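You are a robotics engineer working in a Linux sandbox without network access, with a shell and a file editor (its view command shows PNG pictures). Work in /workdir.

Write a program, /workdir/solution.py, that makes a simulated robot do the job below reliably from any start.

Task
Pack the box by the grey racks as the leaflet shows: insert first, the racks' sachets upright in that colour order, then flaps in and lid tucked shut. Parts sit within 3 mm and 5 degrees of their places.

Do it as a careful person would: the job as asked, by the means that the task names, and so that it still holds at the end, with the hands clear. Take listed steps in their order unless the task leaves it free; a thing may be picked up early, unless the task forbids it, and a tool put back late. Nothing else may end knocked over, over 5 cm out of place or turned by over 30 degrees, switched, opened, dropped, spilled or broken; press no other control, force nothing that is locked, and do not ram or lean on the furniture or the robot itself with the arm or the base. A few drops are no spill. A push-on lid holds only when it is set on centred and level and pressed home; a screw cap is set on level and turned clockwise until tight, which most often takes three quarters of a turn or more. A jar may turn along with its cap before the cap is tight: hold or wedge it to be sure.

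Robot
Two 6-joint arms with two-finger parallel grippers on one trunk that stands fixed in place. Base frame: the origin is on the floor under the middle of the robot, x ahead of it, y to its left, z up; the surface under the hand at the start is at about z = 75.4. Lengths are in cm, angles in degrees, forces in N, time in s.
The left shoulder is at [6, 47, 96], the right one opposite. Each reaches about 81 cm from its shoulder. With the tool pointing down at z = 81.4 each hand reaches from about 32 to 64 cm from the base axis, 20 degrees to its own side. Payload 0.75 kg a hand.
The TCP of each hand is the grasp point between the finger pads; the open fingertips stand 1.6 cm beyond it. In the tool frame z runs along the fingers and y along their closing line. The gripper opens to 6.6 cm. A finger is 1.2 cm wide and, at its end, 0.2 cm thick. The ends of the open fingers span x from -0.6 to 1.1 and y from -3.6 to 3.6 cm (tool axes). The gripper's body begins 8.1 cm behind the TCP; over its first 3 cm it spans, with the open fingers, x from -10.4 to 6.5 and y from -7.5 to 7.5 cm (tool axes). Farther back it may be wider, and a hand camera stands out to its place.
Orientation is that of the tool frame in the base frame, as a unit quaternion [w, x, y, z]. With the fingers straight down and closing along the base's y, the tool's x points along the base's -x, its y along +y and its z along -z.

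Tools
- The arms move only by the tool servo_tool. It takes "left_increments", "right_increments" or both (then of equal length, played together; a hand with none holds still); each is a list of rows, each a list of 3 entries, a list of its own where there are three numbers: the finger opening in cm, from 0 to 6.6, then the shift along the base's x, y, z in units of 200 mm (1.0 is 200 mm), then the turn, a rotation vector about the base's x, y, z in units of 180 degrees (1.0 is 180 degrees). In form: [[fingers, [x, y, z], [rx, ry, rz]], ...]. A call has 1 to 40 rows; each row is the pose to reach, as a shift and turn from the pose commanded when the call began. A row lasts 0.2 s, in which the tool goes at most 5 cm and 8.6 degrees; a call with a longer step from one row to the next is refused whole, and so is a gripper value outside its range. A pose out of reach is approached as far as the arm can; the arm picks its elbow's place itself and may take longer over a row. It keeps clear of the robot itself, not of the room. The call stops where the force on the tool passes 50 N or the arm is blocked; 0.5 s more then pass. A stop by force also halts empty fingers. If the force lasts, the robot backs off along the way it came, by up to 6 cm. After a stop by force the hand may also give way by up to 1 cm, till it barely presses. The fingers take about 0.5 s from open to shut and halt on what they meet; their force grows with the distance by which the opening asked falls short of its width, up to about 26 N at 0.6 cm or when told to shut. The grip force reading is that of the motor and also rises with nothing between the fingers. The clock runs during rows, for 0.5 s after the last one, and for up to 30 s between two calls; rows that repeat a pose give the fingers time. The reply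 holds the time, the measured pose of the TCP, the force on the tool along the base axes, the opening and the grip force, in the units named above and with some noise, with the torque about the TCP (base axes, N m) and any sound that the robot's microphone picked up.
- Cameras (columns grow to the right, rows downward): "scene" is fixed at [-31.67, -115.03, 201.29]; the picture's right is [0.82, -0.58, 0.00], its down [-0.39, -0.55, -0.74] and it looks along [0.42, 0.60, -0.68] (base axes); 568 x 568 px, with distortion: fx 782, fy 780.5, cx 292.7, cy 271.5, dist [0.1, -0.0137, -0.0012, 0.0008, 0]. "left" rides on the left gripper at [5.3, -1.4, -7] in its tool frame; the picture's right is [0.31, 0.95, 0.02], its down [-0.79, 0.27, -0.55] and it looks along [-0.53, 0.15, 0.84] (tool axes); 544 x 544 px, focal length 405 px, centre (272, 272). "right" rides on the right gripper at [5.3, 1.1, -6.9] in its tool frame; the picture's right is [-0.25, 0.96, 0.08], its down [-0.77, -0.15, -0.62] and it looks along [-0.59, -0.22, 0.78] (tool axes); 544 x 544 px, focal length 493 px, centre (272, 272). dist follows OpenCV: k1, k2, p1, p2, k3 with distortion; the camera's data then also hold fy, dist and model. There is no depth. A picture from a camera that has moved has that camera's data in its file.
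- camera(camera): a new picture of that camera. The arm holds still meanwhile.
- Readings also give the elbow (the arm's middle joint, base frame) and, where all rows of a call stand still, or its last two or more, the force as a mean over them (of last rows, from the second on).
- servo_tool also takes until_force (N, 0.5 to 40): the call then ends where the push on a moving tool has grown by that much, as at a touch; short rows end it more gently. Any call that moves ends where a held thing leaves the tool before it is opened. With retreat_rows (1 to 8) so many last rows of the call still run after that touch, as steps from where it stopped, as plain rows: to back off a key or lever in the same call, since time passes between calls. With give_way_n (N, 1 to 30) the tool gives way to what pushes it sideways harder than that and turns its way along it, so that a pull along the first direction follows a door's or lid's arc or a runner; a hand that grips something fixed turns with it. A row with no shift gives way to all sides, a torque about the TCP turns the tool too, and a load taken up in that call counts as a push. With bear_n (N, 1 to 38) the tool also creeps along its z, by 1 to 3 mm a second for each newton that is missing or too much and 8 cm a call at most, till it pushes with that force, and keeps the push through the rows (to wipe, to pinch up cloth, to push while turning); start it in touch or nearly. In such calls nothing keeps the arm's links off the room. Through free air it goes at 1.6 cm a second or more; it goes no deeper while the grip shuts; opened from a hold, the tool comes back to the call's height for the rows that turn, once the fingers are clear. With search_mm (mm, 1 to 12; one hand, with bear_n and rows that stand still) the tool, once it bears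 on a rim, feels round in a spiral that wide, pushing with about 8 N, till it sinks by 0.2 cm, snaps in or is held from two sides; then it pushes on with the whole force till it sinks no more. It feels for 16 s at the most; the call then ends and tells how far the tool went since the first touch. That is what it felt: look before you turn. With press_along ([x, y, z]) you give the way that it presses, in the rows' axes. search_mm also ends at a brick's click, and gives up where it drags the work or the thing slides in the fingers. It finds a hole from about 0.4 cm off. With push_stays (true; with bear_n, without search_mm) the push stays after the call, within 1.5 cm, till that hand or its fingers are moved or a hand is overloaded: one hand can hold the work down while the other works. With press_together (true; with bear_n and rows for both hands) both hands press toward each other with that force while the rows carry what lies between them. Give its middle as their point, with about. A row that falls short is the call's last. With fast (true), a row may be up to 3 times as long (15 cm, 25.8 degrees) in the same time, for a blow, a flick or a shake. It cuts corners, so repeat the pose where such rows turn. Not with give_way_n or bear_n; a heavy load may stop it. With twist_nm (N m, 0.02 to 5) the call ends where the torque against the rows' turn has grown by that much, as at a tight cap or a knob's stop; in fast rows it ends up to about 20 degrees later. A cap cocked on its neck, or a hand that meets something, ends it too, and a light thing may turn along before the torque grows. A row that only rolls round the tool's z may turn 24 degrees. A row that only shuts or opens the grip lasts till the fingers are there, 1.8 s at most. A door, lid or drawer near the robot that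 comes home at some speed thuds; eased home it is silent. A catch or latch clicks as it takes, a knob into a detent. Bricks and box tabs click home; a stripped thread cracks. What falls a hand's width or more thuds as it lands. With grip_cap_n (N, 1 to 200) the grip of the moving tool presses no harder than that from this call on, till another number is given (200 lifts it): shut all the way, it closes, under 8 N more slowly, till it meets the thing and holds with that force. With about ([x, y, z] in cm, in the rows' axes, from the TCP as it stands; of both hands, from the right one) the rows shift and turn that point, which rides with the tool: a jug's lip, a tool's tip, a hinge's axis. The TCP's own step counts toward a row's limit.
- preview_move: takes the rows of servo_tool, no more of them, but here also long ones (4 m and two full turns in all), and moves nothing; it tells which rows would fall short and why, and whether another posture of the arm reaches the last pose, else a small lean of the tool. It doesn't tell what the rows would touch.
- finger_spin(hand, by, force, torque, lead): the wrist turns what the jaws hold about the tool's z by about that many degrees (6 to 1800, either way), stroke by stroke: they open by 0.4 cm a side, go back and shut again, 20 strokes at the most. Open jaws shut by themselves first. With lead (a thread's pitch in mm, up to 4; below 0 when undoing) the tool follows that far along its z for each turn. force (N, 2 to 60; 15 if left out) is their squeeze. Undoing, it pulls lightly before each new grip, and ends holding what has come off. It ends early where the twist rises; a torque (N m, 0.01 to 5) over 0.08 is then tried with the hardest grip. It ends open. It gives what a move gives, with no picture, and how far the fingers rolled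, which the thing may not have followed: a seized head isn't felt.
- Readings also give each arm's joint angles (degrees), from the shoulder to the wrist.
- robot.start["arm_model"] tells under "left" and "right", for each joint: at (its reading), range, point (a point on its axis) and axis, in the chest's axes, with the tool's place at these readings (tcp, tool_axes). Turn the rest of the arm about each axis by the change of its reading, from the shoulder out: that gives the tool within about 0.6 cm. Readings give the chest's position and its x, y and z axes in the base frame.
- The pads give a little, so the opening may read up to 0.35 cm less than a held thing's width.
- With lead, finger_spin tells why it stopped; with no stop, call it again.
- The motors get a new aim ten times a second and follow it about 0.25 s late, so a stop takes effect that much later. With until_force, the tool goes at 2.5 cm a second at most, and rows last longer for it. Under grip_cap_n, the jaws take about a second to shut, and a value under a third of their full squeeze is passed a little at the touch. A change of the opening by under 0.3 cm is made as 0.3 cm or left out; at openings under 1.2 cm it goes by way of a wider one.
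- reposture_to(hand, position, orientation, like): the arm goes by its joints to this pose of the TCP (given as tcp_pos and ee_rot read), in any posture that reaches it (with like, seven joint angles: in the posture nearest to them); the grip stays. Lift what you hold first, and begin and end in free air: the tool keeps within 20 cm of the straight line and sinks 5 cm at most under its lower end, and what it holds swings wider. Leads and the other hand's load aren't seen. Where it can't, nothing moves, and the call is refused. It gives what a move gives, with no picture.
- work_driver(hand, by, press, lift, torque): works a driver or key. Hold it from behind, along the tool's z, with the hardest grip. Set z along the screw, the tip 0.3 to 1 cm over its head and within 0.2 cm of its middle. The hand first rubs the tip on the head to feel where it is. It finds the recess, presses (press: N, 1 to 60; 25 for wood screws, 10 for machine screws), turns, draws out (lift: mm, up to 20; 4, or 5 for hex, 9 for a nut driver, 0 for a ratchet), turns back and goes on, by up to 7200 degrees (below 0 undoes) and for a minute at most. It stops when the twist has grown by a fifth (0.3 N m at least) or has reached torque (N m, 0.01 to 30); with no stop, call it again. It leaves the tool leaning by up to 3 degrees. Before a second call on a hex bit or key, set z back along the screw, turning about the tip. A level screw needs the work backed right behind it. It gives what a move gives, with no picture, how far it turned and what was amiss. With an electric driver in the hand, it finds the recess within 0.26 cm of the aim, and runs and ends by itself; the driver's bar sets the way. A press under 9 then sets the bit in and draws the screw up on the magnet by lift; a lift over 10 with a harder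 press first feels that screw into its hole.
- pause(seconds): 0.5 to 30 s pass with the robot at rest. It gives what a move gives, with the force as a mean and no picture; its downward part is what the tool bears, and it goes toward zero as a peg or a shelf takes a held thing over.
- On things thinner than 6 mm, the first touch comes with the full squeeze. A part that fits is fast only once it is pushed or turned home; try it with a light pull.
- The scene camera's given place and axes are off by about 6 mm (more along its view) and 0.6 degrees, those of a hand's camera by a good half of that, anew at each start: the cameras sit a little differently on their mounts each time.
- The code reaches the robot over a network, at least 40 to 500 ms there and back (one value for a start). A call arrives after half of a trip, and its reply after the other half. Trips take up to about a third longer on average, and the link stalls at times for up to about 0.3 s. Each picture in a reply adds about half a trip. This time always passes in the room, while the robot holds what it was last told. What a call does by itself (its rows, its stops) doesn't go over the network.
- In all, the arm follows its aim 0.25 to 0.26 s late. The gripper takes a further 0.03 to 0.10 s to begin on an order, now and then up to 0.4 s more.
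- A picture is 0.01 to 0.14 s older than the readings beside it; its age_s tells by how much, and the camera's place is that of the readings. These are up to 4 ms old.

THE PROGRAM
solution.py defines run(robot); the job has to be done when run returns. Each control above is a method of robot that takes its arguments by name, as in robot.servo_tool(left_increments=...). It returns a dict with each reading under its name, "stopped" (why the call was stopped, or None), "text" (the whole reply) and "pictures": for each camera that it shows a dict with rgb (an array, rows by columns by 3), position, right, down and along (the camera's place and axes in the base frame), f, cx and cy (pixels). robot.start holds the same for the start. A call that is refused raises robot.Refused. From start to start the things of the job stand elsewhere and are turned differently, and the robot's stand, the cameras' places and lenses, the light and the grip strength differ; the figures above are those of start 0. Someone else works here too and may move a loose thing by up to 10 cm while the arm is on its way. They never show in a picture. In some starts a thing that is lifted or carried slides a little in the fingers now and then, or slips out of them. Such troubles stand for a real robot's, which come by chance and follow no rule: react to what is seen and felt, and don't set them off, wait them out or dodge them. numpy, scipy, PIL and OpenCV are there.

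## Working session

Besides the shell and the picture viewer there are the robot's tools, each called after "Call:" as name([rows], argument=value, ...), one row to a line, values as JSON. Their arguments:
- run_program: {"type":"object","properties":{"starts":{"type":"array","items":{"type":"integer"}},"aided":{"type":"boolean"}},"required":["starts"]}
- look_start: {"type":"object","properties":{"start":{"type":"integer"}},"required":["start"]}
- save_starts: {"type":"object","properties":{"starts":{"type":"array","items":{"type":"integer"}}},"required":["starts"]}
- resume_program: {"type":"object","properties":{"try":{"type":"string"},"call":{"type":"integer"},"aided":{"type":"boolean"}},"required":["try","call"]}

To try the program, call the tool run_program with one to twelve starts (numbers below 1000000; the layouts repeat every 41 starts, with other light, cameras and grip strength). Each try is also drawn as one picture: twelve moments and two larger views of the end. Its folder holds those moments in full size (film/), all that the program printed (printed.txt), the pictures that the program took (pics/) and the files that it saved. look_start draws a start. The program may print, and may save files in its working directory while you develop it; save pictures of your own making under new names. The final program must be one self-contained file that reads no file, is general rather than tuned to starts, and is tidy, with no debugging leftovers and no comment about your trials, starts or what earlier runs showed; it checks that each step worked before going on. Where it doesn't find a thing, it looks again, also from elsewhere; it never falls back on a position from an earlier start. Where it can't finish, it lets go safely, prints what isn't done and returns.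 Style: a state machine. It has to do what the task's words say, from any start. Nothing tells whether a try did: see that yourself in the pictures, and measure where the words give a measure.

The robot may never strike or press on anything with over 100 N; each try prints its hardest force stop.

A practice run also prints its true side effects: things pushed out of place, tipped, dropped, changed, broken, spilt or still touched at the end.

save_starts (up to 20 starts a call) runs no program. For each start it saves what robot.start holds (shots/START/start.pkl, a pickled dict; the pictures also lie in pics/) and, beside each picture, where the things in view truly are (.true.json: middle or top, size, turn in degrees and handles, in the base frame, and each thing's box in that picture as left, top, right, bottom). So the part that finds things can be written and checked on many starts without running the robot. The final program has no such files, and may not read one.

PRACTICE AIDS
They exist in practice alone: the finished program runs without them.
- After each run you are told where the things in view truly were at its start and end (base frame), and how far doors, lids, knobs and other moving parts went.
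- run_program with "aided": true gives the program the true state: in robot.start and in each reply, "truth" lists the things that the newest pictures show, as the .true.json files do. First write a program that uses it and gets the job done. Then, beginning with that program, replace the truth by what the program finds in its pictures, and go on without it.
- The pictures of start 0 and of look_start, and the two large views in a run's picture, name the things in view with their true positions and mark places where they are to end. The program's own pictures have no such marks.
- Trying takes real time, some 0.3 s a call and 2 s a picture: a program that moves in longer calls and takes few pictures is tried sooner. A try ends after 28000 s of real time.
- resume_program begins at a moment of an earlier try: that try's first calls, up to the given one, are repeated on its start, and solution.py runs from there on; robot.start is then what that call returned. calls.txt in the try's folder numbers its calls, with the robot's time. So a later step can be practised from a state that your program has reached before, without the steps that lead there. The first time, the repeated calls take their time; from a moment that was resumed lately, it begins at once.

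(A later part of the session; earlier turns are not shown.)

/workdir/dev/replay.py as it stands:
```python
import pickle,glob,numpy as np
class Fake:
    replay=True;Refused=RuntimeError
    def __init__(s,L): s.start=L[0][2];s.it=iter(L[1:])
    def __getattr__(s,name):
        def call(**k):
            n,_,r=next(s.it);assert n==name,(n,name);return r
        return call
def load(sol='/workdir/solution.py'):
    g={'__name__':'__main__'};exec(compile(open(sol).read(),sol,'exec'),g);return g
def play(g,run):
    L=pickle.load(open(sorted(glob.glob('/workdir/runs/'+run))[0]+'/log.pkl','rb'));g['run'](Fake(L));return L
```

```bash
cd /workdir && cat src/30_vision.py
```

```text
# ---------------------------------------------------------------- pictures

class Picture:
    """A hand camera's picture, with the joint readings at which it was taken."""

    def __init__(self, raw, hand, joints):
        self.hand, self.joints = hand, joints
        self.rgb = cv2.GaussianBlur(np.asarray(raw["rgb"], np.float32), (0, 0), 0.8)
        self.log = np.log(self.rgb + 60)
        self.focal = raw["f"]
        self.centre = np.array([raw["cx"], raw["cy"]]) - 0.5
        self.free = np.ones(self.rgb.shape[:2], np.uint8)

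    def project(self, points):
        """Pixels of points that are given in the camera's axes."""
        return self.centre + self.focal * points[..., :2] / np.maximum(points[..., 2:], 0.3)

    def cover(self, points, margin=6):
        """Ignore what lies behind the convex body with these corners."""
        hull = cv2.convexHull(np.rint(self.project(points)).astype(np.int32))
        cv2.fillConvexPoly(self.free, hull, 0)
        cv2.polylines(self.free, [hull], True, 0, 2 * margin)

    def without(self, *bodies):
        picture = copy.copy(self)
        picture.free = self.free.copy()
        for points in bodies:
            picture.cover(points)
        return picture

    def at(self, image, uv):
        rows, columns = self.free.shape
        return image[np.rint(uv[..., 1]).astype(int).clip(0, rows - 1),
                     np.rint(uv[..., 0]).astype(int).clip(0, columns - 1)]

    def shows(self, uv):
        within = (uv > 3).all(-1) & (uv < np.array(self.free.shape[::-1]) - 4).all(-1)
        return within & (self.at(self.free, uv) > 0)

    def outline(self, shape, T):
        """Which of a shape's edge points are in view, their pixels and their normals."""
        points = apply(T, shape.points)
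        uv = self.project(points)
        seen = self.shows(uv) & (points[:, 2] > 1)
        seen[seen] = ~shape.hides(shape.points[seen], inv(T)[:3, 3])
        tangent = unit(self.project(apply(T, (shape.points + 0.01 * shape.along)[seen])) - uv[seen])
        return seen, uv[seen], tangent[:, ::-1] * [1, -1]

    def edges_near(self, uv, normal, reach, length, darker=False):
        """Offsets and weights of the edges that cross each normal within reach."""
        steps = np.arange(-reach - 2.0, reach + 3)
        line = uv[:, None] + normal[:, None] * steps[:, None]
        profile = 0
        for aside in np.linspace(-length, length, 5):
            grid = (line + aside * (normal[:, ::-1] * [-1, 1])[:, None]).astype(np.float32)
            profile = profile + cv2.remap(self.log, grid, None, cv2.INTER_LINEAR, borderMode=cv2.BORDER_REPLICATE) / 5
        change = profile[:, 2:] - profile[:, :-2]
        strength = norm(change) / np.sqrt(3)
        if darker:
            strength *= change.sum(-1) < 0
        before, here, after = strength[:, :-2], strength[:, 1:-1], strength[:, 2:]
        peak = (here > before) & (here >= after) & self.shows(line[:, 2:-2])
        offset = steps[2:-2] + peak * 0.5 * (before - after) / np.minimum(before - 2 * here + after, -1e-6)
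        return offset, peak * here ** 3 / (here ** 3 + 0.025 ** 3) * (1 + 4 * np.minimum(here, 0.25))

    @cached_property
    def lines(self):
        """For each of eight directions, how clearly an edge that runs that way passes near each pixel."""
        dx, dy = (cv2.Sobel(self.log, -1, *order, scale=0.25) for order in ((1, 0), (0, 1)))
        maps = []
        for angle in np.arange(8) * np.pi / 8:
            c, s = float(np.cos(angle)), float(np.sin(angle))
            end = np.rint([5 * c, 5 * s]).astype(int)
            kernel = cv2.line(np.zeros((11, 11), np.float32), (5 - end).tolist(), (5 + end).tolist(), 1)
            across = norm(cv2.filter2D(c * dy - s * dx, -1, kernel / kernel.sum()))
            along = cv2.filter2D(norm(c * dx + s * dy), -1, kernel / kernel.sum())
            clear = np.maximum(across - 1.5 * along, 0) * self.free
            near = cv2.dilate(clear / (clear + 0.03), cv2.getStructuringElement(cv2.MORPH_ELLIPSE, (9, 9)))
            maps.append(cv2.GaussianBlur(near, (0, 0), 3))
        return np.stack(maps, -1)

    @cached_property
    def white(self):
        """The colour of the picture's lighter half."""
        pixels = self.rgb[self.free > 0][::7]
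        return np.median(pixels[pixels.sum(1) >= np.median(pixels.sum(1))], axis=0)

    @cached_property
    def hsv(self):
        return cv2.cvtColor(self.rgb / self.white, cv2.COLOR_RGB2HSV)

    @cached_property
    def vivid(self):
        _, saturation, value = cv2.split(self.hsv)
        return ramp(saturation, 0.15, 0.45) * ramp(saturation * value, 0.05, 0.15) * self.free

    @cached_property
    def dark(self):
        return ramp(self.hsv[..., 2], 0.6, 0.4) * (1 - self.vivid) * self.free

    def tone(self, hue, T):
        """How strongly each pixel has the very colour of the sachet at T, whatever its brightness."""
        chroma = np.log(self.rgb / self.white + 0.05)
        chroma -= chroma.mean(2, keepdims=True)
        uv = self.project(apply(T, SACHET_BORDER))
        own = np.float32(unit(self.at(self.tint(hue), uv) @ self.at(chroma, uv)))
        return np.maximum(chroma @ own - 1.5 * norm(np.cross(chroma, own)), 0)

    def tint(self, hue):
        return self.vivid * ramp(np.abs(wrap(self.hsv[..., 0] - hue)), *hue_tolerance(hue))


def ramp(x, zero, one):
    return np.clip((x - zero) / (one - zero), 0, 1)


def same_colour(hue, other):
    return abs(wrap(hue - other)) < 0.7 * hue_tolerance(other)[0]


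def hue_tolerance(hue):
    """Red, orange and yellow lie close together; green and purple have room."""
    return (22, 9) if abs(wrap(hue - 25)) < 50 else (45, 22)


@dataclass
class Fit:
    pose: np.ndarray      # of the shape, in the camera's axes
    change: np.ndarray    # shift and turn from the expected pose, in the shape's axes
    cov: np.ndarray
    support: float        # the share of the visible outline that lies on edges
    count: int            # the number of visible outline points


def nudged(T, change):
    return T @ pose(change[3:], change[:3])


def difference(A, B):
    """The change that nudges A into B."""
    step = inv(A) @ B
    return np.r_[step[:3, 3], turn_of(step)]


def fit_shape(picture, shape, expected, cov, widths=(8, 5, 3, 2, 1.2), start=None, darker=False):
    """Pull a shape's outline onto the picture's edges, narrowing the catch width (pixels) in steps."""
    change = np.zeros(6) if start is None else difference(expected, start)
    prior = np.linalg.inv(cov)
    for width in widths:
        seen, uv, normal = picture.outline(shape, nudged(expected, change))
        if len(uv) < 12:
            return Fit(expected, np.zeros(6), cov, 0.0, len(uv))
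        offset, weight = picture.edges_near(uv, normal, int(3 * width + 2), min(3 + width, 8), darker)
        slopes = [picture.project(apply(nudged(expected, change + d), shape.points[seen])) - uv
                  for d in 1e-3 * np.eye(6)]
        J = (np.array(slopes) * normal).sum(-1).T / 1e-3
        step = np.zeros(6)
        for _ in range(8):
            pull = weight * np.exp(-0.5 * ((offset - (J @ step)[:, None]) / width) ** 2)
            total = pull.sum(1) + 1e-9
            trust = total / (total + 0.15)
            weighted = J.T * trust / (2 * width) ** 2
            info = weighted @ J + prior
            step = np.linalg.solve(info, weighted @ ((pull * offset).sum(1) / total) - prior @ change)
        change = change + step
    return Fit(nudged(expected, change), change, np.linalg.inv(info), trust.mean(), len(uv))


def spread(*sigmas):
    return np.diag(np.square(np.array(sigmas, float)))


def camera_on_hand(picture, given, opening):
    """The camera's true pose in tool axes, from where the fingers show in its picture, or None."""
    shape = finger_shape(opening)
    seen, _, normal = picture.outline(shape, inv(given))
    offsets = np.array(list(itertools.product(np.arange(-1.35, 1.4, 0.15), repeat=3)))
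    uv = picture.project(apply(inv(given), shape.points[seen] + offsets[:, None]))
    grey = picture.log.mean(2)
    contrast = picture.at(grey, uv - 5 * normal) - picture.at(grey, uv + 5 * normal)
    start = inv(given) @ shift(*offsets[contrast.clip(-0.3, 0.3).mean(1).argmax()])
    about_camera = np.array([difference(inv(given), inv(moved(given, d[:3], d[3:]))) for d in 0.01 * np.eye(6)]).T
    cov = about_camera @ spread(30, 30, 38, 22, 22, 22) @ about_camera.T
    fit = fit_shape(picture, shape, inv(given), cov, (5, 3, 2, 1, 1), start, darker=True)
    return inv(fit.pose) if fit.support > 0.7 else None


def scan(score, T, spans, step, turn_step):
    """Score all poses on a grid round T. Gives their changes from T and their scores, the best first."""
    ticks = [np.linspace(-span, span, 2 * int(np.ceil(span / size)) + 1)
             for span, size in zip(spans, [step] * 3 + [turn_step] * 3)]
    shifts, turns = (np.array(list(itertools.product(*part))) for part in (ticks[:3], ticks[3:]))
    offsets = (shifts @ T[:3, :3].T)[:, None]
    scores = np.array([score(T @ pose(turn), offsets) for turn in turns])
    turn, place = np.unravel_index(np.argsort(-scores, axis=None)[:3000], scores.shape)
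    return np.hstack([shifts[place], turns[turn]]), scores[turn, place]


def line_score(picture, shape, unseen):
    """A score for scan: how well a shape's edges lie on the picture's lines."""
    def score(T, offsets):
        chosen = np.flatnonzero(~shape.hides(shape.points, inv(T)[:3, 3]))
        chosen = chosen[::1 + len(chosen) // 90]
        points = apply(T, shape.points[chosen]) + offsets
        uv = picture.project(points)
        run = picture.project(points + 0.1 * shape.along[chosen] @ T[:3, :3].T) - uv
        direction = np.rint(np.arctan2(run[..., 1], run[..., 0]) * 8 / np.pi).astype(int) % 8
        found = np.take_along_axis(picture.at(picture.lines, uv), direction[..., None], -1)[..., 0]
        return np.where(picture.shows(uv), found, unseen).mean(1)
    return score


def search_shape(picture, shape, T, spans, past=None, tries=12):
    """The best fit of a shape anywhere within the spans round T, and how good it is."""
    there = line_score(picture, shape, 0.25)
    beyond = line_score(picture, past, 0.3) if past else lambda T, offsets: np.zeros(len(offsets))
    changes, _ = scan(lambda *where: there(*where) - 0.3 * beyond(*where), T, spans, 0.8, 6)
    found = []
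    while len(changes) and len(found) < tries:
        fit = fit_shape(picture, shape, nudged(T, changes[0]), spread(1, 1, 1.2, 3, 3, 4), (6, 4, 3, 2, 1.2))
        in_view = fit.count / np.sum(~shape.hides(shape.points, inv(fit.pose)[:3, 3]))
        found.append((fit.support - 0.25 * (1 - in_view) - 0.15 * beyond(fit.pose, np.zeros((1, 1, 3)))[0], fit))
        apart = changes - changes[0]
        changes = changes[(norm(apart[:, :3]) > 0.9 + 0.15 * len(found)) | (np.abs(wrap(apart[:, 5])) > 15)]
    quality, fit = max(found, key=lambda item: item[0])
    return fit, quality


def edge_support(picture, shape, T, width=2.0):
    """The share of a shape's visible outline that lies on edges, as it stands."""
    _, uv, normal = picture.outline(shape, T)
    if len(uv) < 8:
        return 0.0
    offset, weight = picture.edges_near(uv, normal, int(3 * width), 6)
    total = (weight * np.exp(-0.5 * (offset / width) ** 2)).max(1)
    return np.mean(total / (total + 0.5))


def patch_score(picture, probes):
    """A score for scan: the weighted means of images at sets of points."""
    def score(T, offsets):
        total = 0
        for image, points, weight in probes:
            uv = picture.project(apply(T, points) + offsets)
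            total = total + weight * (picture.at(image, uv) * picture.shows(uv)).mean(1)
        return total
    return score


def search_rack(picture, T, spans, slots=range(5)):
    """A rack: coloured sachets in these slots between dark blocks, on a light table."""
    tops = lattice(np.linspace(-3, 3, 4), RACK_PITCH * (2 - np.array(slots)), 6.4)
    body = np.vstack([lattice([-2, 0, 2], RACK_PITCH * np.arange(-1.5, 2), 2.9), lattice(-3.3, np.arange(-7, 8, 2), 0.5)])
    around = np.vstack([lattice(-5.2, np.arange(-7, 8, 2), 0), lattice([-3, 0, 3], [-9.3, 9.3], 0),
                        lattice(8, RACK_PITCH * np.arange(-1.5, 2), 0)])
    score = patch_score(picture, [(cv2.dilate(picture.vivid, np.ones((5, 5))), tops, 0.4), (picture.dark, body, 0.3),
                                  (ramp(picture.hsv[..., 2], 0.4, 0.6) * (1 - picture.vivid), around, 0.3)])
    changes, scores = scan(score, T, spans, 0.6, 5)
    return nudged(T, changes[0]), scores[0]


def search_sachet(picture, hue, T, spans):
    """A sachet's pose near T and how clear it is, from the upper half of its coloured border."""
    sides = [(lattice(np.linspace(-4.4, 4.4, 23), 0, 0), (1, 0, 0), (0, 0, 1))]
    sides += [(lattice(end * SACHET_X, 0, -np.arange(0.3, 3.2, 0.3)), (0, 0, 1), (end, 0, 0)) for end in (1, -1)]
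    tint, spans = picture.tint(hue), np.array(spans, float)
    for step, turn_step, margin in ((0.3, 4, 0.3), (0.08, 1, 0.14)):
        inner, outer = [], []
        for points, along, out in sides:
            across = unit(np.cross(along, points - inv(T)[:3, 3]))
            across *= np.sign(across @ out)[:, None]
            inner.append(points - margin * np.array(out))
            outer.append(points + margin * (np.array(out) + across * (1 - across @ out)[:, None]))
        image = cv2.GaussianBlur(tint, (0, 0), 0.3 * margin * picture.focal / norm(T[:3, 3]))
        score = patch_score(picture, [(image, np.vstack(inner), 1), (image, np.vstack(outer), -0.8)])
        changes, scores = scan(score, T, spans, step, turn_step)
        T, spans = nudged(T, changes[0]), np.minimum(spans, [0.32] * 3 + [3] * 3)
    return T, scores[0]


def fit_sachet(picture, hue, expected, cov, start):
    """Fit a sachet's outline to those edges alone at which its colour ends."""
    toned = copy.copy(picture)
    toned.log = np.dstack([picture.tone(hue, start) * (-0.3 if inv(start)[1, 3] > 0 else 0.3)] * 3)
    return fit_shape(toned, SACHET, expected, cov, (12, 8, 5, 3, 2.5), start, darker=True)


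def top_edge(picture, hue, T):
    """How far to the side of T a sachet's top edge lies, seen edge-on from above, and how clear it is."""
    image = cv2.GaussianBlur(picture.tint(hue), (0, 0), 0.05 * picture.focal / norm(T[:3, 3]))
    xs = np.linspace(-3.6, 4.2, 40)
    score = patch_score(picture, [(image, lattice(xs, [-0.06, 0.06], -0.2), 1), (image, lattice(xs, [-0.3, 0.3], -0.2), -0.7)])
    changes, scores = scan(score, T @ shift(y=-0.6), (0, 1.25, 0, 0, 0, 3), 0.02, 1)
    return changes[0][1] - 0.6, scores[0]


def side_edges(picture, hue, T):
    """How far along its length from T a sachet lies, by the upper part of its two ends; None if that isn't clear."""
    image, ends = picture.tone(hue, T), []
    full = np.percentile(picture.at(image, picture.project(apply(T, SACHET_BORDER))), 75)
    image = np.sqrt(np.clip(image / (full + 1e-3), 0, 1))
    for end in (1, -1):
        inner, outer = (lattice(end * (SACHET_X + side * np.array([0.05, 0.1, 0.15])), 0, np.linspace(-1, -0.1, 10))
                        for side in (-1, 1))
        changes, scores = scan(patch_score(picture, [(image, inner, 1), (image, outer, -1)]), T, (0.56, 0, 0, 0, 0, 0), 0.02, 1)
        if scores[0] > 0.15:
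            ends.append(changes[0][0])
    return np.mean(ends) if len(ends) == 2 and np.ptp(ends) < 0.4 else None


def hue_at(picture, points):
    """The mean hue of the coloured ones among these points (camera axes), and how coloured they are."""
    uv = picture.project(points)
    hue, saturation, value = picture.at(picture.hsv, uv).T
    mean = np.mean(picture.shows(uv) * saturation ** 3 * np.minimum(value, 0.5) * np.exp(1j * np.radians(hue)))
    return np.degrees(np.angle(mean)), abs(mean)


def name_colours(hues, each):
    """Share the colours out among these hues, so many of each."""
    names = list(HUES) * each
    cost = np.square(wrap(np.array(hues)[:, None] - [HUES[name] for name in names]))
    return [names[i] for i in linear_sum_assignment(cost)[1]]


def icon_hue(picture, points):
    """The hue of a small coloured mark that lies among these points (camera axes) on a pale ground."""
    pixels = picture.at(picture.rgb, picture.project(points)) / picture.white
    chroma = np.log(pixels + 0.1) - np.log(pixels + 0.1).mean(1, keepdims=True)
    mark = pixels[np.argsort(norm(chroma - np.median(chroma, axis=0)))[-len(points) // 25:]].mean(0)
    mark /= np.median(pixels, axis=0) ** 0.75
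    return cv2.cvtColor(mark[None, None], cv2.COLOR_RGB2HSV)[0, 0, 0]
```

```bash
cd /workdir && cat dev/snap.py dev/ed.py; cat dev/judge.py; grep -n "TROUBLE\|plan \|TIGHT\|BENT" runs/064_start258/notes.txt runs/064_start250/notes.txt runs/064_start241/notes.txt | cut -c1-200
```

```text
import sys,io,pickle,glob,numpy as np
sys.path.insert(0,'/workdir/dev')
from replay import load
np.set_printoptions(precision=2,suppress=True,linewidth=200)
class F:
    Refused=RuntimeError
    def __init__(s,L): s.start=L[0][2]
    def camera(s,camera): return s.reply
def states(g,run,name):
    """yield (call, job, iterator of (call, picture, reply)) for each visit of a state"""
    d=sorted(glob.glob('/workdir/runs/'+run))[0];L=pickle.load(open(d+'/log.pkl','rb'));S=pickle.load(open(d+'/snaps.pkl','rb'));ks=sorted(S)
    for c,e in zip(ks,ks[1:]+[len(L)-1]):
        if S[c][0] not in name.split(): continue
        f=F(L);g['_REC']=g['_Rec'](f);job=g['_U'](io.BytesIO(S[c][1])).load()
        for h,a in job.rig.arms.items():
            if not hasattr(a,'least_rise'): a.__dict__={**g['Arm'](f.start,h).__dict__,**a.__dict__}
        def pics():
            for i in range(c+1,e+1):
                n,k,r=L[i]
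                if n=='servo_tool' and 'refused' not in r:
                    for h,a in job.rig.arms.items():
                        b=a.joints;a.read(r);job.world.hand_went(h,np.abs(a.joints-b).max())
                elif n=='camera': f.reply=r;yield i,job.scene.look(k['camera']),r
        yield c,job,pics()
def sub(f,a,b):
    f=_f(f);s=open(f).read();assert s.count(a)==1,(f,a,s.count(a));open(f,'w').write(s.replace(a,b))
def cut(f,a,z,b):
    f=_f(f);s=open(f).read();assert s.count(a)==1,(f,a,s.count(a));i=s.index(a);j=s.index(z,i) if z else len(s);open(f,'w').write(s[:i]+b+s[j:])
def _f(f):
    import glob;return glob.glob('/workdir/src/%d_*.py'%f)[0] if isinstance(f,int) else '/workdir/'+f
import sys,glob,pickle,re,numpy as np
from collections import Counter
np.set_printoptions(precision=2,suppress=True,linewidth=200)
X=[]
for d in sorted(glob.glob('/workdir/runs/'+sys.argv[1]+'*')):
    try: L=pickle.load(open(d+'/log.pkl','rb'))
    except Exception: print(d,'no log');continue
    rs=[r['truth'] for _,_,r in L if r.get('truth')][::-1]
    N=open(d+'/notes.txt').read();S=Counter(re.findall(r'== (\w+)',N))
    extra={k:v for k,v in S.items() if v>{'take_sachet':10,'aim_sachet':13,'set_sachet':10,'release_sachet':99,'check_sachet':99,'place_box':3,'check_flaps':2,'check_lid':3}.get(k,1) or k.split('_')[0] in('retake','seek','recover','give','return')}
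    extra.update({k:N.count(k) for k in ('WEDGED','RELIFT','BENT','TIGHT','STOPPED','DEVERR') if k in N})
    s=''
    if rs:
        last=lambda n:next((t for r in rs for t in r if t['name']==n),{})
        r=next((r for r in rs if sum(t['name'].endswith('sachet') for t in r)==10 and any(t['name']=='variety box' for t in r)),rs[0]);b=next(t for t in r if t['name']=='variety box');k=b['size'][0]/14
        ss=[t for t in r if t['name'].endswith('sachet')]
        P=np.array([t['centre'] for t in ss])-b['centre'];a=np.radians(b['yaw']+90)
        P=P@np.array([[np.cos(a),-np.sin(a),0],[np.sin(a),np.cos(a),0],[0,0,1]]);o=np.argsort(-P[:,1]);P=P[o];P[:,1]-=(4.5-np.arange(len(P)))*1.268*k
        order=''.join(ss[i]['name'][0] for i in o);X+=list(P[np.abs(P).max(1)<.6])
        ang=[last('variety box '+n).get('now',np.nan) for n in('left dust flap','right dust flap','lid','tuck flap')]
        ok=order=='oollaabbgg' and np.linalg.norm(P,axis=1).max()<0.33 and max(ang[:3])<3 and ang[3]<14
        s='%s max x %.2f y %.2f r %.2f ang %s'%('OK ' if ok else 'BAD',P[np.abs(P[:,0]).argmax(),0],P[np.abs(P[:,1]).argmax(),1],np.linalg.norm(P,axis=1).max(),np.round(ang).astype(int))
    print(d.split('start')[1],s,' '.join('%s:%d'%kv for kv in extra.items()))
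if X: X=np.array(X);print('mean',X.mean(0),'std',X.std(0))
runs/064_start258/notes.txt:33:[41 66s]   plan left [46. 11.] 35.00
runs/064_start258/notes.txt:41:[58 106s]   TIGHT travel left 16.69
runs/064_start258/notes.txt:49:[68 126s]   TIGHT travel left 7.07
runs/064_start258/notes.txt:285:[304 518s]   plan left [43. 10.] 10.00
runs/064_start258/notes.txt:288:[310 535s] TROUBLE a place is out of the left hand's reach
runs/064_start258/notes.txt:292:[316 547s]   plan left [43. 10.] 10.00
runs/064_start258/notes.txt:295:[322 560s] TROUBLE a place is out of the left hand's reach
runs/064_start258/notes.txt:299:[328 572s]   plan left [43. 10.] 10.00
runs/064_start258/notes.txt:302:[334 585s] TROUBLE a place is out of the left hand's reach
runs/064_start258/notes.txt:306:[340 597s]   plan left [43. 10.] 10.00
runs/064_start258/notes.txt:309:[346 610s] TROUBLE a place is out of the left hand's reach
runs/064_start258/notes.txt:313:[352 622s]   plan left [43. 10.] 10.00
runs/064_start258/notes.txt:316:[358 635s] TROUBLE a place is out of the left hand's reach
runs/064_start258/notes.txt:320:[364 647s]   plan left [43. 10.] 10.00
runs/064_start258/notes.txt:323:[370 660s] TROUBLE a place is out of the left hand's reach
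runs/064_start250/notes.txt:31:[37 73s]   plan left [46.  1.] 5.00
runs/064_start250/notes.txt:315:[340 663s] TROUBLE the left hand was stopped: a row fell short
runs/064_start250/notes.txt:323:[351 691s] TROUBLE the left hand was stopped: a row fell short
runs/064_start250/notes.txt:331:[362 719s] TROUBLE the left hand was stopped: a row fell short
runs/064_start250/notes.txt:333:[366 725s]   BENT left [ 29.01   7.73 125.21   0.    12.    -2.12] [ 28.73   7.5  116.59   1.    23.3   -3.41]
runs/064_start250/notes.txt:341:[378 756s] TROUBLE a place is out of the left hand's reach
runs/064_start250/notes.txt:343:[381 761s]   BENT left [ 28.8    7.33 124.74   0.    12.    -1.99] [ 28.79   7.15 116.14   0.79  23.01  -3.01]
runs/064_start241/notes.txt:36:[41 61s]   plan right [45.  0.] -0.00
runs/064_start241/notes.txt:376:[395 616s]   plan right [50. -1.] 20.00
runs/064_start241/notes.txt:520:[543 923s] TROUBLE the box has moved
runs/064_start241/notes.txt:530:[554 943s] TROUBLE the right hand finds no way
runs/064_start241/notes.txt:540:[565 963s] TROUBLE the right hand finds no way
runs/064_start241/notes.txt:550:[576 983s] TROUBLE the right hand finds no way
```

```bash
cd /workdir && sed -n 280,292p runs/064_start258/notes.txt | cut -c1-200; echo; sed -n 305,360p runs/064_start250/notes.txt | cut -c1-200; echo; sed -n 372,380p runs/064_start241/notes.txt | cut -c1-200;  sed -n 440,535p runs/064_start241/notes.txt | cut -c1-220
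```

```text
[303 518s]   measure box right 0.90 356 [-0.13 -0.03 -0.03  0.03  0.12 -0.07] -> [45.83 11.19 34.72] z 75.24 k 0.964
[304 518s]   measure box left 0.89 314 [-0.   -0.06  0.02 -0.09  0.01  0.02] -> [45.84 11.17 34.73] z 75.24 k 0.964
[304 518s]   ENDS [np.float64(-0.03862068965517246), np.float64(-0.1351724137931035)] B [0.47 0.56]
[304 518s]   TOP 5 [-0.1  -0.44] q [0.4  0.56] true [-0.12 -0.19  3.31 -7.49] ins [ 0.01 -0.09]
[304 518s] == place_box 5 right
[304 518s]   plan left [43. 10.] 10.00
[307 528s]   measure box left 0.86 346 [-0.06  0.06 -0.01  0.02  0.19 -0.13] -> [45.83 11.18 34.7 ] z 75.23 k 0.964
[309 533s]   measure box left 0.83 87 [-0.06 -0.05 -0.   -0.19  0.12 -0.09] -> [45.85 11.17 34.67] z 75.23 k 0.964
[310 535s] TROUBLE a place is out of the left hand's reach
[310 535s] == recover 5 right
[315 543s]   measure box left 0.87 347 [-0.06 -0.02 -0.02 -0.07  0.24 -0.14] -> [45.85 11.17 34.54] z 75.23 k 0.964
[316 547s] == place_box 5 right
[316 547s]   plan left [43. 10.] 10.00

[331 639s]   ribs 0.84 132 [-0.01 -0.   -0.    0.   -0.    0.01]
[333 643s]   measure box right 0.88 269 [-0.   -0.11 -0.02  0.1  -0.08  0.15] -> [45.8   1.34  5.13] z 74.73 k 0.968
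[334 643s]   measure box left 0.91 251 [-0.06 -0.01 -0.   -0.14 -0.   -0.11] -> [45.78  1.34  5.08] z 74.72 k 0.969
[334 643s]   ENDS [np.float64(0.1641379310344827), np.float64(0.0)] B [0.34 0.62]
[334 643s]   TOP 7 [ 0.04 -0.28] q [0.53 0.62] true [ 0.11 -0.14  3.21 -6.07] ins [ 0.14 -0.12]
[334 643s] == place_box 7 right
[334 643s] == take_sachet 8 left
[337 654s]   sight 0.60 [-0.08  0.    0.    0.    0.   -1.  ]
[339 656s]   sight 0.41 [-0.   -0.08  0.    0.    0.   -0.  ]
[340 663s] TEXT left hand out of reach, approached as far as the arm can: row 11 (row 11: the arm can't take that pose from this posture; short by 0.4 cm and 1.0 degrees)
[340 663s] TROUBLE the left hand was stopped: a row fell short
[340 663s] == recover 8 left
[345 671s]   measure box left 0.87 383 [ 0.13 -0.04  0.02 -0.15 -0.06  0.  ] -> [45.88  1.34  5.09] z 74.72 k 0.969
[346 675s] == place_box 8 left
[346 675s] == take_sachet 8 left
[348 681s]   sight 0.58 [-0.08  0.08  0.   -0.   -0.    0.  ]
[350 684s]   sight 0.40 [ 0.   -0.08  0.    0.   -0.    0.  ]
[351 691s] TEXT left hand out of reach, approached as far as the arm can: row 12 (row 12: the arm can't take that pose from this posture; short by 0.6 cm and 2.0 degrees)
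[351 691s] TROUBLE the left hand was stopped: a row fell short
[351 691s] == recover 8 left
[356 700s]   measure box left 0.87 391 [ 0.1  -0.11  0.09 -0.21 -0.17 -0.03] -> [45.93  1.29  5.05] z 74.71 k 0.969
[357 703s] == place_box 8 left
[357 703s] == take_sachet 8 left
[359 709s]   sight 0.60 [ 0.    0.08 -0.    0.    0.    0.  ]
[361 712s]   sight 0.41 [-0.   -0.08  0.   -0.   -0.    0.  ]
[362 719s] TEXT left hand out of reach, approached as far as the arm can: row 11 (row 11: the arm can't take that pose from this posture; short by 2.1 cm and 1.0 degrees)
[362 719s] TROUBLE the left hand was stopped: a row fell short
[362 719s] == recover 8 left
[366 725s]   BENT left [ 29.01   7.73 125.21   0.    12.    -2.12] [ 28.73   7.5  116.59   1.    23.3   -3.41]
[368 728s]   measure box left 0.87 379 [-0.06  0.05 -0.01 -0.12  0.01 -0.09] -> [45.87  1.35  4.96] z 74.71 k 0.969
[369 732s] == place_box 8 left
[369 732s] == take_sachet 8 left
[371 738s]   sight 0.59 [ 0.    0.08  0.   -0.   -0.    1.  ]
[373 741s]   sight 0.38 [ 0.   -0.08 -0.   -0.    0.   -1.  ]
[376 752s]   settle l 0 [-0.06 -0.04 -0.02]
[377 754s]   pitch 45 width 0.22
[378 756s] TROUBLE a place is out of the left hand's reach
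[378 756s] == recover 8 left
[381 761s]   BENT left [ 28.8    7.33 124.74   0.    12.    -1.99] [ 28.79   7.15 116.14   0.79  23.01  -3.01]
[384 767s]   measure box right 0.87 391 [-0.12  0.13 -0.04  0.18  0.25  0.03] -> [45.81  1.42  4.98] z 74.71 k 0.969
[385 771s] == place_box 8 left
[385 771s] == aim_sachet 8 left
[387 776s]   measure box right 0.88 411 [-0.12 -0.05 -0.02 -0.02  0.21  0.14] -> [45.79  1.39  5.05] z 74.71 k 0.969
[389 783s]   settle l 0 [-0.07 -0.13 -0.08]
[390 783s]   measure box right 0.88 284 [ 0.01 -0.03 -0.02 -0.01  0.13 -0.07] -> [45.8   1.39  5.02] z 74.71 k 0.969
[390 783s]   held 0.43 0.74 [ 0.4  -0.01 -0.11 -3.03  1.01 -5.47]
[390 783s]   HANG [-0.23 -0.06  0.11] bot [-0.34] top [-0.28 -0.07]
[392 786s]   measure box right 0.90 230 [-0.04 -0.19 -0.09 -0.24 -0.02 -0.02] -> [45.79  1.34  4.98] z 74.71 k 0.969
[392 786s]   held 0.59 0.76 [-0.16 -0.13  0.06  0.04  0.4   0.61]
[392 786s]   HANG [-0.05  0.07  0.04] bot [-0.26] top [-0.1   0.02]
[392 786s] == set_sachet 8 left
[394 790s]   settle l 0 [-0.02  0.1  -0.14]
[394 790s]   HANG [-0.05  0.08  0.06] bot [-0.27 -0.07] top [-0.07]
[394 790s]   overlap 0.28
[395 791s]   settle l 0 [-0.02  0.06  0.03]
[395 791s]   TRACE low ctl [-0.03  0.15  0.33] roll 3 true [ 0.02 -0.01  3.61   nan] prev [0.06  nan] [46.2, 1.7, 77.8] -85.00 0

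[395 616s]   measure box right 0.91 352 [-0.04  0.02 -0.03 -0.1  -0.06  0.14] -> [44.7  -0.36 -1.48] z 74.82 k 1.014
[395 616s]   ENDS [np.float64(-0.04827586206896553), None] B [0.56 0.04]
[395 616s]   TOP 8 [-0.04 -0.28] q [0.22 0.56] true [ 0.08 -0.14  3.39 -5.23] ins [ 0.15 -0.07]
[395 616s] == place_box 8 left
[395 616s]   plan right [50. -1.] 20.00
[398 625s]   measure box right 0.88 371 [-0.01 -0.24 -0.03  0.    0.26 -0.01] -> [44.71 -0.41 -1.45] z 74.83 k 1.013
[400 628s]   measure box right 0.83 103 [ 0.05 -0.18 -0.03  0.21  0.1  -0.09] -> [44.71 -0.44 -1.47] z 74.83 k 1.013
[402 631s]   settle r 0 [-0.04 -0.21 -0.09]
[409 642s]   measure box right 0.89 395 [-0.24 -0.39  0.04  0.05  0.24  0.52] -> [49.94 -1.42 20.54] z 74.82 k 1.013
[468 769s]   TELL l [-0.58 15.86 14.82] lid 32.00 b 34.60 w 4.02 G 0.10 lean 6 [49.2, -0.8, 77.7] -69.00 0  flaps 11.70 11.70
[469 771s]   TELL r [-1.6  -5.23  7.84] lid 2.70 b 34.70 w 0.00 G 1.00 lean -122 [49.2, -0.8, 77.7] -69.00 0  flaps 1.70 1.70
[470 773s]   TELL r [-1.33 -5.24 13.88] lid 23.10 b 34.70 w 0.00 G 0.50 lean -123 [49.2, -0.8, 77.7] -69.00 0  flaps 8.30 8.30
[470 773s] == check_lid
[473 780s]   measure box right 0.87 156 [ 0.36  0.47  0.04  0.04 -0.1   0.24] -> [50.15 -1.02 21.29] z 74.81 k 1.013
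[475 783s]   measure box right 0.92 142 [ 0.04  0.15  0.   -0.23 -0.25 -0.35] -> [50.09 -0.85 20.93] z 74.81 k 1.013
[475 783s]   lid 23 0.72 out 0.78
[475 783s]   TRUE lid 23.10 b 34.70
[475 783s]   SACHETS 0(0.18 0.08 -0) 1(0.10 -0.20 -8) 2(0.25 0.09 nan) 3(0.12 -0.06 -5) 4(-0.12 0.05 2) 5(0.01 0.02 nan) 6(0.04 0.03 1) 7(0.12 0.12 7) 8(0.06 0.16 8) 9(-0.03 0.11 7) ins [0.04 0.09 1.69]
[475 783s] == tuck_lid
[480 796s]   settle l 0 [0.1  0.04 0.23]
[481 798s]   TELL l [6.8  0.93 5.91] lid 23.30 b 34.70 w 0.00 G 0.10 lean 0 [49.0, -0.9, 77.7] -68.00 0  flaps 8.40 8.40
[482 800s]   TELL r [-7.67  1.59 10.61] lid 23.40 b 34.70 w 5.77 G 0.00 lean 8 [49.0, -1.0, 77.7] -68.00 0  flaps 8.40 8.40
[483 800s]   UNDER [0.82 0.85 0.87 0.87 0.85 0.91 0.92 0.92 0.92 0.66 0.8  0.8  0.79 0.77 0.77] 0.92 [-0.43 -0.27  0.91] near [-8.43  1.68 10.55] angle 25.62 W 5.77
[483 800s]   TRUE lid 23.40 b 34.70
[485 804s]   settle r 0 [ 0.11  0.34 -0.21]
[486 805s]   settle r 1 [0.07 0.05 0.16]
[486 805s]   TELL r [-6.09  1.78  8.1 ] lid 10.60 b 34.70 w 4.56 G 0.00 lean 9 [49.0, -1.0, 77.7] -68.00 0  flaps 4.10 4.10
[487 808s]   TELL r [-4.73  1.51  7.26] lid 1.30 b 43.30 w 4.60 G 0.00 lean 12 [49.0, -1.0, 77.7] -68.00 0  flaps 1.30 1.30
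[488 809s]   TELL l [6.83 1.02 5.91] lid 1.30 b 43.30 w 0.00 G 0.10 lean 0 [49.0, -1.0, 77.7] -68.00 0  flaps 1.30 1.30
[489 811s]   TELL r [-4.48  1.61  7.43] lid 1.10 b 39.50 w 4.64 G 1.40 lean 7 [49.2, -0.7, 77.7] -69.00 0  flaps 1.20 1.20
[490 811s]   UNDER [0.58 0.61 0.66 0.61 0.75 0.76 0.75 0.7  0.65 0.7  0.61 0.61 0.8  0.83 0.83] 0.83 [ 1.56 -0.04  0.22] near [-6.85  2.84  7.1 ] angle 6.51 W 4.64
[490 811s]   TRUE lid 1.10 b 39.50
[491 813s]   TELL r [-3.52  1.53  7.7 ] lid 0.40 b 24.60 w 4.52 G 0.10 lean -3 [50.1, -0.8, 77.7] -63.00 0  flaps 1.00 1.00
[492 817s]   TELL r [-5.17  1.72 15.25] lid 12.70 b 41.50 w 4.56 G 0.10 lean 6 [49.6, -1.3, 77.7] -62.00 0  flaps 4.80 4.80
[493 821s]   TELL l [10.06 10.05 11.02] lid 13.00 b 41.50 w 0.00 G 0.10 lean -0 [49.6, -1.3, 77.7] -62.00 0  flaps 4.90 4.90
[493 821s] == check_lid
[496 828s]   measure box right FAIL -> [50.09 -0.85 20.93] z 74.81 k 1.013
[496 828s]   search box 0.85
[496 828s]   measure box right 0.89 156 [ 0.23 -0.66  0.04 -0.08 -0.11  6.87] -> [50.5  -1.38 27.75] z 74.81 k 1.012
[498 831s]   measure box right 0.91 141 [ 0.03  0.12  0.02 -0.21 -0.27 -0.36] -> [50.43 -1.26 27.39] z 74.81 k 1.012
[498 831s]   lid 12 0.74 out 0.78
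[498 831s]   TRUE lid 13.00 b 41.50
[498 831s]   SACHETS 0(0.15 0.03 0) 1(0.07 -0.09 -8) 2(0.13 0.05 nan) 3(0.14 -0.13 -5) 4(-0.11 0.07 2) 5(-0.01 0.07 nan) 6(-0.04 0.03 1) 7(0.10 0.13 7) 8(-0.02 0.14 8) 9(-0.14 0.15 7) ins [-0.04  0.14  1.69]
[498 831s] == tuck_lid
[503 844s]   settle l 0 [0.16 0.1  0.41]
[504 845s]   settle l 1 [ 0.05 -0.2  -0.35]
[505 847s]   settle l 2 [-0.33 -0.32 -0.59]
[506 848s]   settle l 3 [-0.11 -0.11 -0.2 ]
[507 850s]   TELL l [6.46 0.75 5.96] lid 13.20 b 41.50 w 0.00 G 16.40 lean -0 [49.4, -1.5, 77.7] -62.00 0  flaps 5.00 5.00
[508 853s]   TELL r [-7.98  1.69  8.67] lid 12.50 b 41.50 w 5.62 G 0.10 lean 6 [49.4, -1.5, 77.7] -62.00 0  flaps 4.80 4.80
[509 853s]   UNDER [0.52 0.67 0.89 0.89 0.9  0.9  0.91 0.91 0.91 0.91 0.55 0.55 0.57 0.91 0.9 ] 0.91 [-0.44 -0.2   0.62] near [-8.69  1.53  8.51] angle 13.90 W 5.62
[509 853s]   TRUE lid 12.50 b 41.50
[511 856s]   settle r 0 [-0.01  0.03  0.09]
[511 856s]   TELL r [-6.13  1.94  7.97] lid 10.40 b 41.40 w 4.52 G 0.00 lean 11 [49.4, -1.5, 77.7] -62.00 0  flaps 4.10 4.10
[512 859s]   TELL r [-4.48  2.12  7.49] lid 1.80 b 42.70 w 4.56 G 0.50 lean 13 [49.4, -1.5, 77.8] -62.00 0  flaps 1.40 1.40
[513 860s]   TELL l [6.46 0.74 5.92] lid 1.90 b 42.70 w 0.00 G 16.50 lean -0 [49.4, -1.4, 77.7] -61.00 0  flaps 1.40 1.40
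[514 861s]   TELL r [-4.43  2.03  7.46] lid 1.10 b 41.10 w 4.60 G 1.40 lean 7 [49.6, -1.2, 77.7] -60.00 0  flaps 1.20 1.20
[515 861s]   UNDER [0.61 0.6  0.64 0.65 0.7  0.71 0.71 0.68 0.65 0.78 0.54 0.55 0.77 0.79 0.79] 0.79 [ 1.7  -0.16  2.13] near [-6.87  2.9   7.24] angle 6.67 W 4.60
[515 861s]   TRUE lid 1.10 b 40.80
[516 864s]   TELL r [-2.98  1.59  7.48] lid 0.50 b 28.10 w 4.52 G 0.10 lean -0 [49.9, -1.5, 77.7] -56.00 0  flaps 1.00 1.00
[517 868s]   TELL r [-5.02  1.54 15.31] lid 12.00 b 39.50 w 4.52 G 0.10 lean 6 [49.8, -1.6, 77.7] -56.00 0  flaps 4.60 4.60
[518 872s]   TELL l [ 9.91  9.53 11.26] lid 12.40 b 39.50 w 0.00 G 16.30 lean -1 [49.8, -1.6, 77.7] -56.00 0  flaps 4.70 4.70
[518 872s] == check_lid
[521 878s]   measure box right 0.76 158 [-0.03 -0.4  -0.11 -0.04  0.16  3.59] -> [50.62 -1.58 30.96] z 74.81 k 1.012
[523 881s]   measure box right 0.88 134 [ 0.06 -0.04  0.03 -0.2  -0.31  2.7 ] -> [50.65 -1.59 33.62] z 74.81 k 1.012
[523 881s]   lid 12 0.64 out 0.68
[523 881s]   TRUE lid 12.40 b 39.50
[523 881s]   SACHETS 0(-0.02 0.04 0) 1(-0.00 -0.24 -8) 2(0.05 0.07 nan) 3(0.12 -0.13 -5) 4(-0.16 0.04 2) 5(-0.11 -0.01 nan) 6(-0.01 0.01 1) 7(0.07 0.18 8) 8(-0.02 0.10 8) 9(-0.06 0.10 8) ins [-0.03  0.14  1.69]
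[523 881s] == tuck_lid
[528 894s]   settle l 0 [0.08 0.22 0.04]
[529 896s]   TELL l [6.22 0.37 5.91] lid 12.60 b 39.50 w 0.00 G 11.40 lean 0 [49.5, -1.8, 77.7] -56.00 0  flaps 4.80 4.80
[530 899s]   TELL r [-7.95  1.45  8.77] lid 12.60 b 39.50 w 5.54 G 0.00 lean 6 [49.5, -1.8, 77.7] -56.00 0  flaps 4.80 4.80
[531 899s]   UNDER [0.63 0.71 0.89 0.91 0.91 0.91 0.91 0.92 0.92 0.91 0.56 0.56 0.88 0.9  0.92] 0.91 [-0.51 -0.2   0.48] near [-8.62  1.47  8.62] angle 14.04 W 5.54
[531 899s]   TRUE lid 12.60 b 39.50
[533 902s]   settle r 0 [-0.04 -0.12 -0.03]
[533 902s]   TELL r [-6.11  1.75  7.67] lid 10.40 b 39.50 w 4.76 G 0.20 lean 13 [49.5, -1.8, 77.7] -56.00 0  flaps 4.10 4.10
[534 904s]   TELL r [-5.68  1.91  7.78] lid 11.90 b 48.60 w 4.64 G 3.30 lean 13 [50.2, -1.2, 77.7] -56.00 0  flaps 4.60 4.60
[535 905s]   TELL l [ 5.98 -0.18  6.83] lid 11.80 b 48.40 w 0.00 G 11.80 lean 1 [50.1, -1.2, 77.7] -56.00 0  flaps 4.50 4.50
[536 907s]   TELL r [-6.27  1.71  7.32] lid 3.30 b 39.10 w 4.60 G 0.00 lean 7 [51.6, -0.5, 77.7] -57.00 0  flaps 1.90 1.90
[537 907s]   UNDER [0.47 0.55 0.59 0.58 0.57 0.58 0.59 0.57 0.6  0.61 0.65 0.67 0.61 0.87 0.89] 0.89 [ 2.08 -0.11 -0.64] near [-7.04  1.38  7.06] angle 3.33 W 4.60
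[537 907s]   TRUE lid 3.30 b 39.10
[538 910s]   TELL r [-5.34  1.89  7.66] lid 3.40 b 35.90 w 4.60 G 0.00 lean 2 [52.2, 0.0, 77.7] -59.00 0  flaps 1.90 1.90
[539 914s]   TELL r [-7.98  1.49 15.48] lid 3.90 b 35.90 w 4.60 G 0.00 lean 6 [52.2, 0.0, 77.7] -59.00 0  flaps 2.10 2.10
[540 917s]   TELL l [ 2.85  7.09 10.87] lid 12.50 b 34.90 w 0.00 G 11.40 lean 0 [53.1, 4.4, 77.7] -57.00 0  flaps 4.80 2.10
[540 917s] == check_lid
[543 923s]   measure box right FAIL -> [50.65 -1.59 33.62] z 74.81 k 1.012
[543 923s]   search box 0.84
[543 923s]   measure box right FAIL -> [50.65 -1.59 33.62] z 74.81 k 1.012
[543 923s]   measure box right 0.85 150 [ 0.33  0.02 -0.08 -0.08  0.1  -0.64] -> [53.84  4.2  33.8 ] z 74.81 k 1.012
[543 923s] TROUBLE the box has moved
[543 923s] == recover
[548 932s]   measure box left 0.88 168 [ 0.05  0.06  0.05 -0.18 -0.08 -1.26] -> [53.81  4.29 32.56] z 74.80 k 1.012
[549 935s] == check_lid
[552 940s]   measure box right 0.87 143 [ 0.17 -0.1   0.05  0.03 -0.08  0.39] -> [53.98  4.28 32.95] z 74.80 k 1.012
[554 943s]   measure box right 0.76 173 [-0.05 -0.01  0.12 -0.2  -0.29 -1.38] -> [53.89  4.21 31.57] z 74.80 k 1.012
[554 943s]   lid 12 0.74 out 0.70
[554 943s]   TRUE lid 12.50 b 34.90
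[554 943s]   SACHETS 0(0.09 0.07 nan) 1(0.11 -0.07 -8) 2(0.12 0.15 nan) 3(0.23 -0.04 -6) 4(-0.12 0.18 2) 5(-0.05 0.12 nan) 6(0.08 0.15 nan) 7(0.12 0.24 8) 8(0.11 0.24 8) 9(-0.04 0.21 8) ins [0.05 0.08 1.69]
[554 943s] == tuck_lid
[554 943s] TROUBLE the right hand finds no way
[554 943s] == recover
[559 952s]   measure box left 0.87 168 [-0.    0.08  0.06 -0.2  -0.11  1.  ] -> [53.8   4.28 32.53] z 74.79 k 1.012
[560 956s] == check_lid
[563 960s]   measure box right 0.87 146 [ 0.17 -0.13  0.05  0.07 -0.08  0.35] -> [53.99  4.23 32.88] z 74.79 k 1.012
[565 963s]   measure box right 0.80 174 [ 0.08  0.06  0.03 -0.14 -0.18 -0.  ] -> [53.99  4.32 32.88] z 74.78 k 1.012
```

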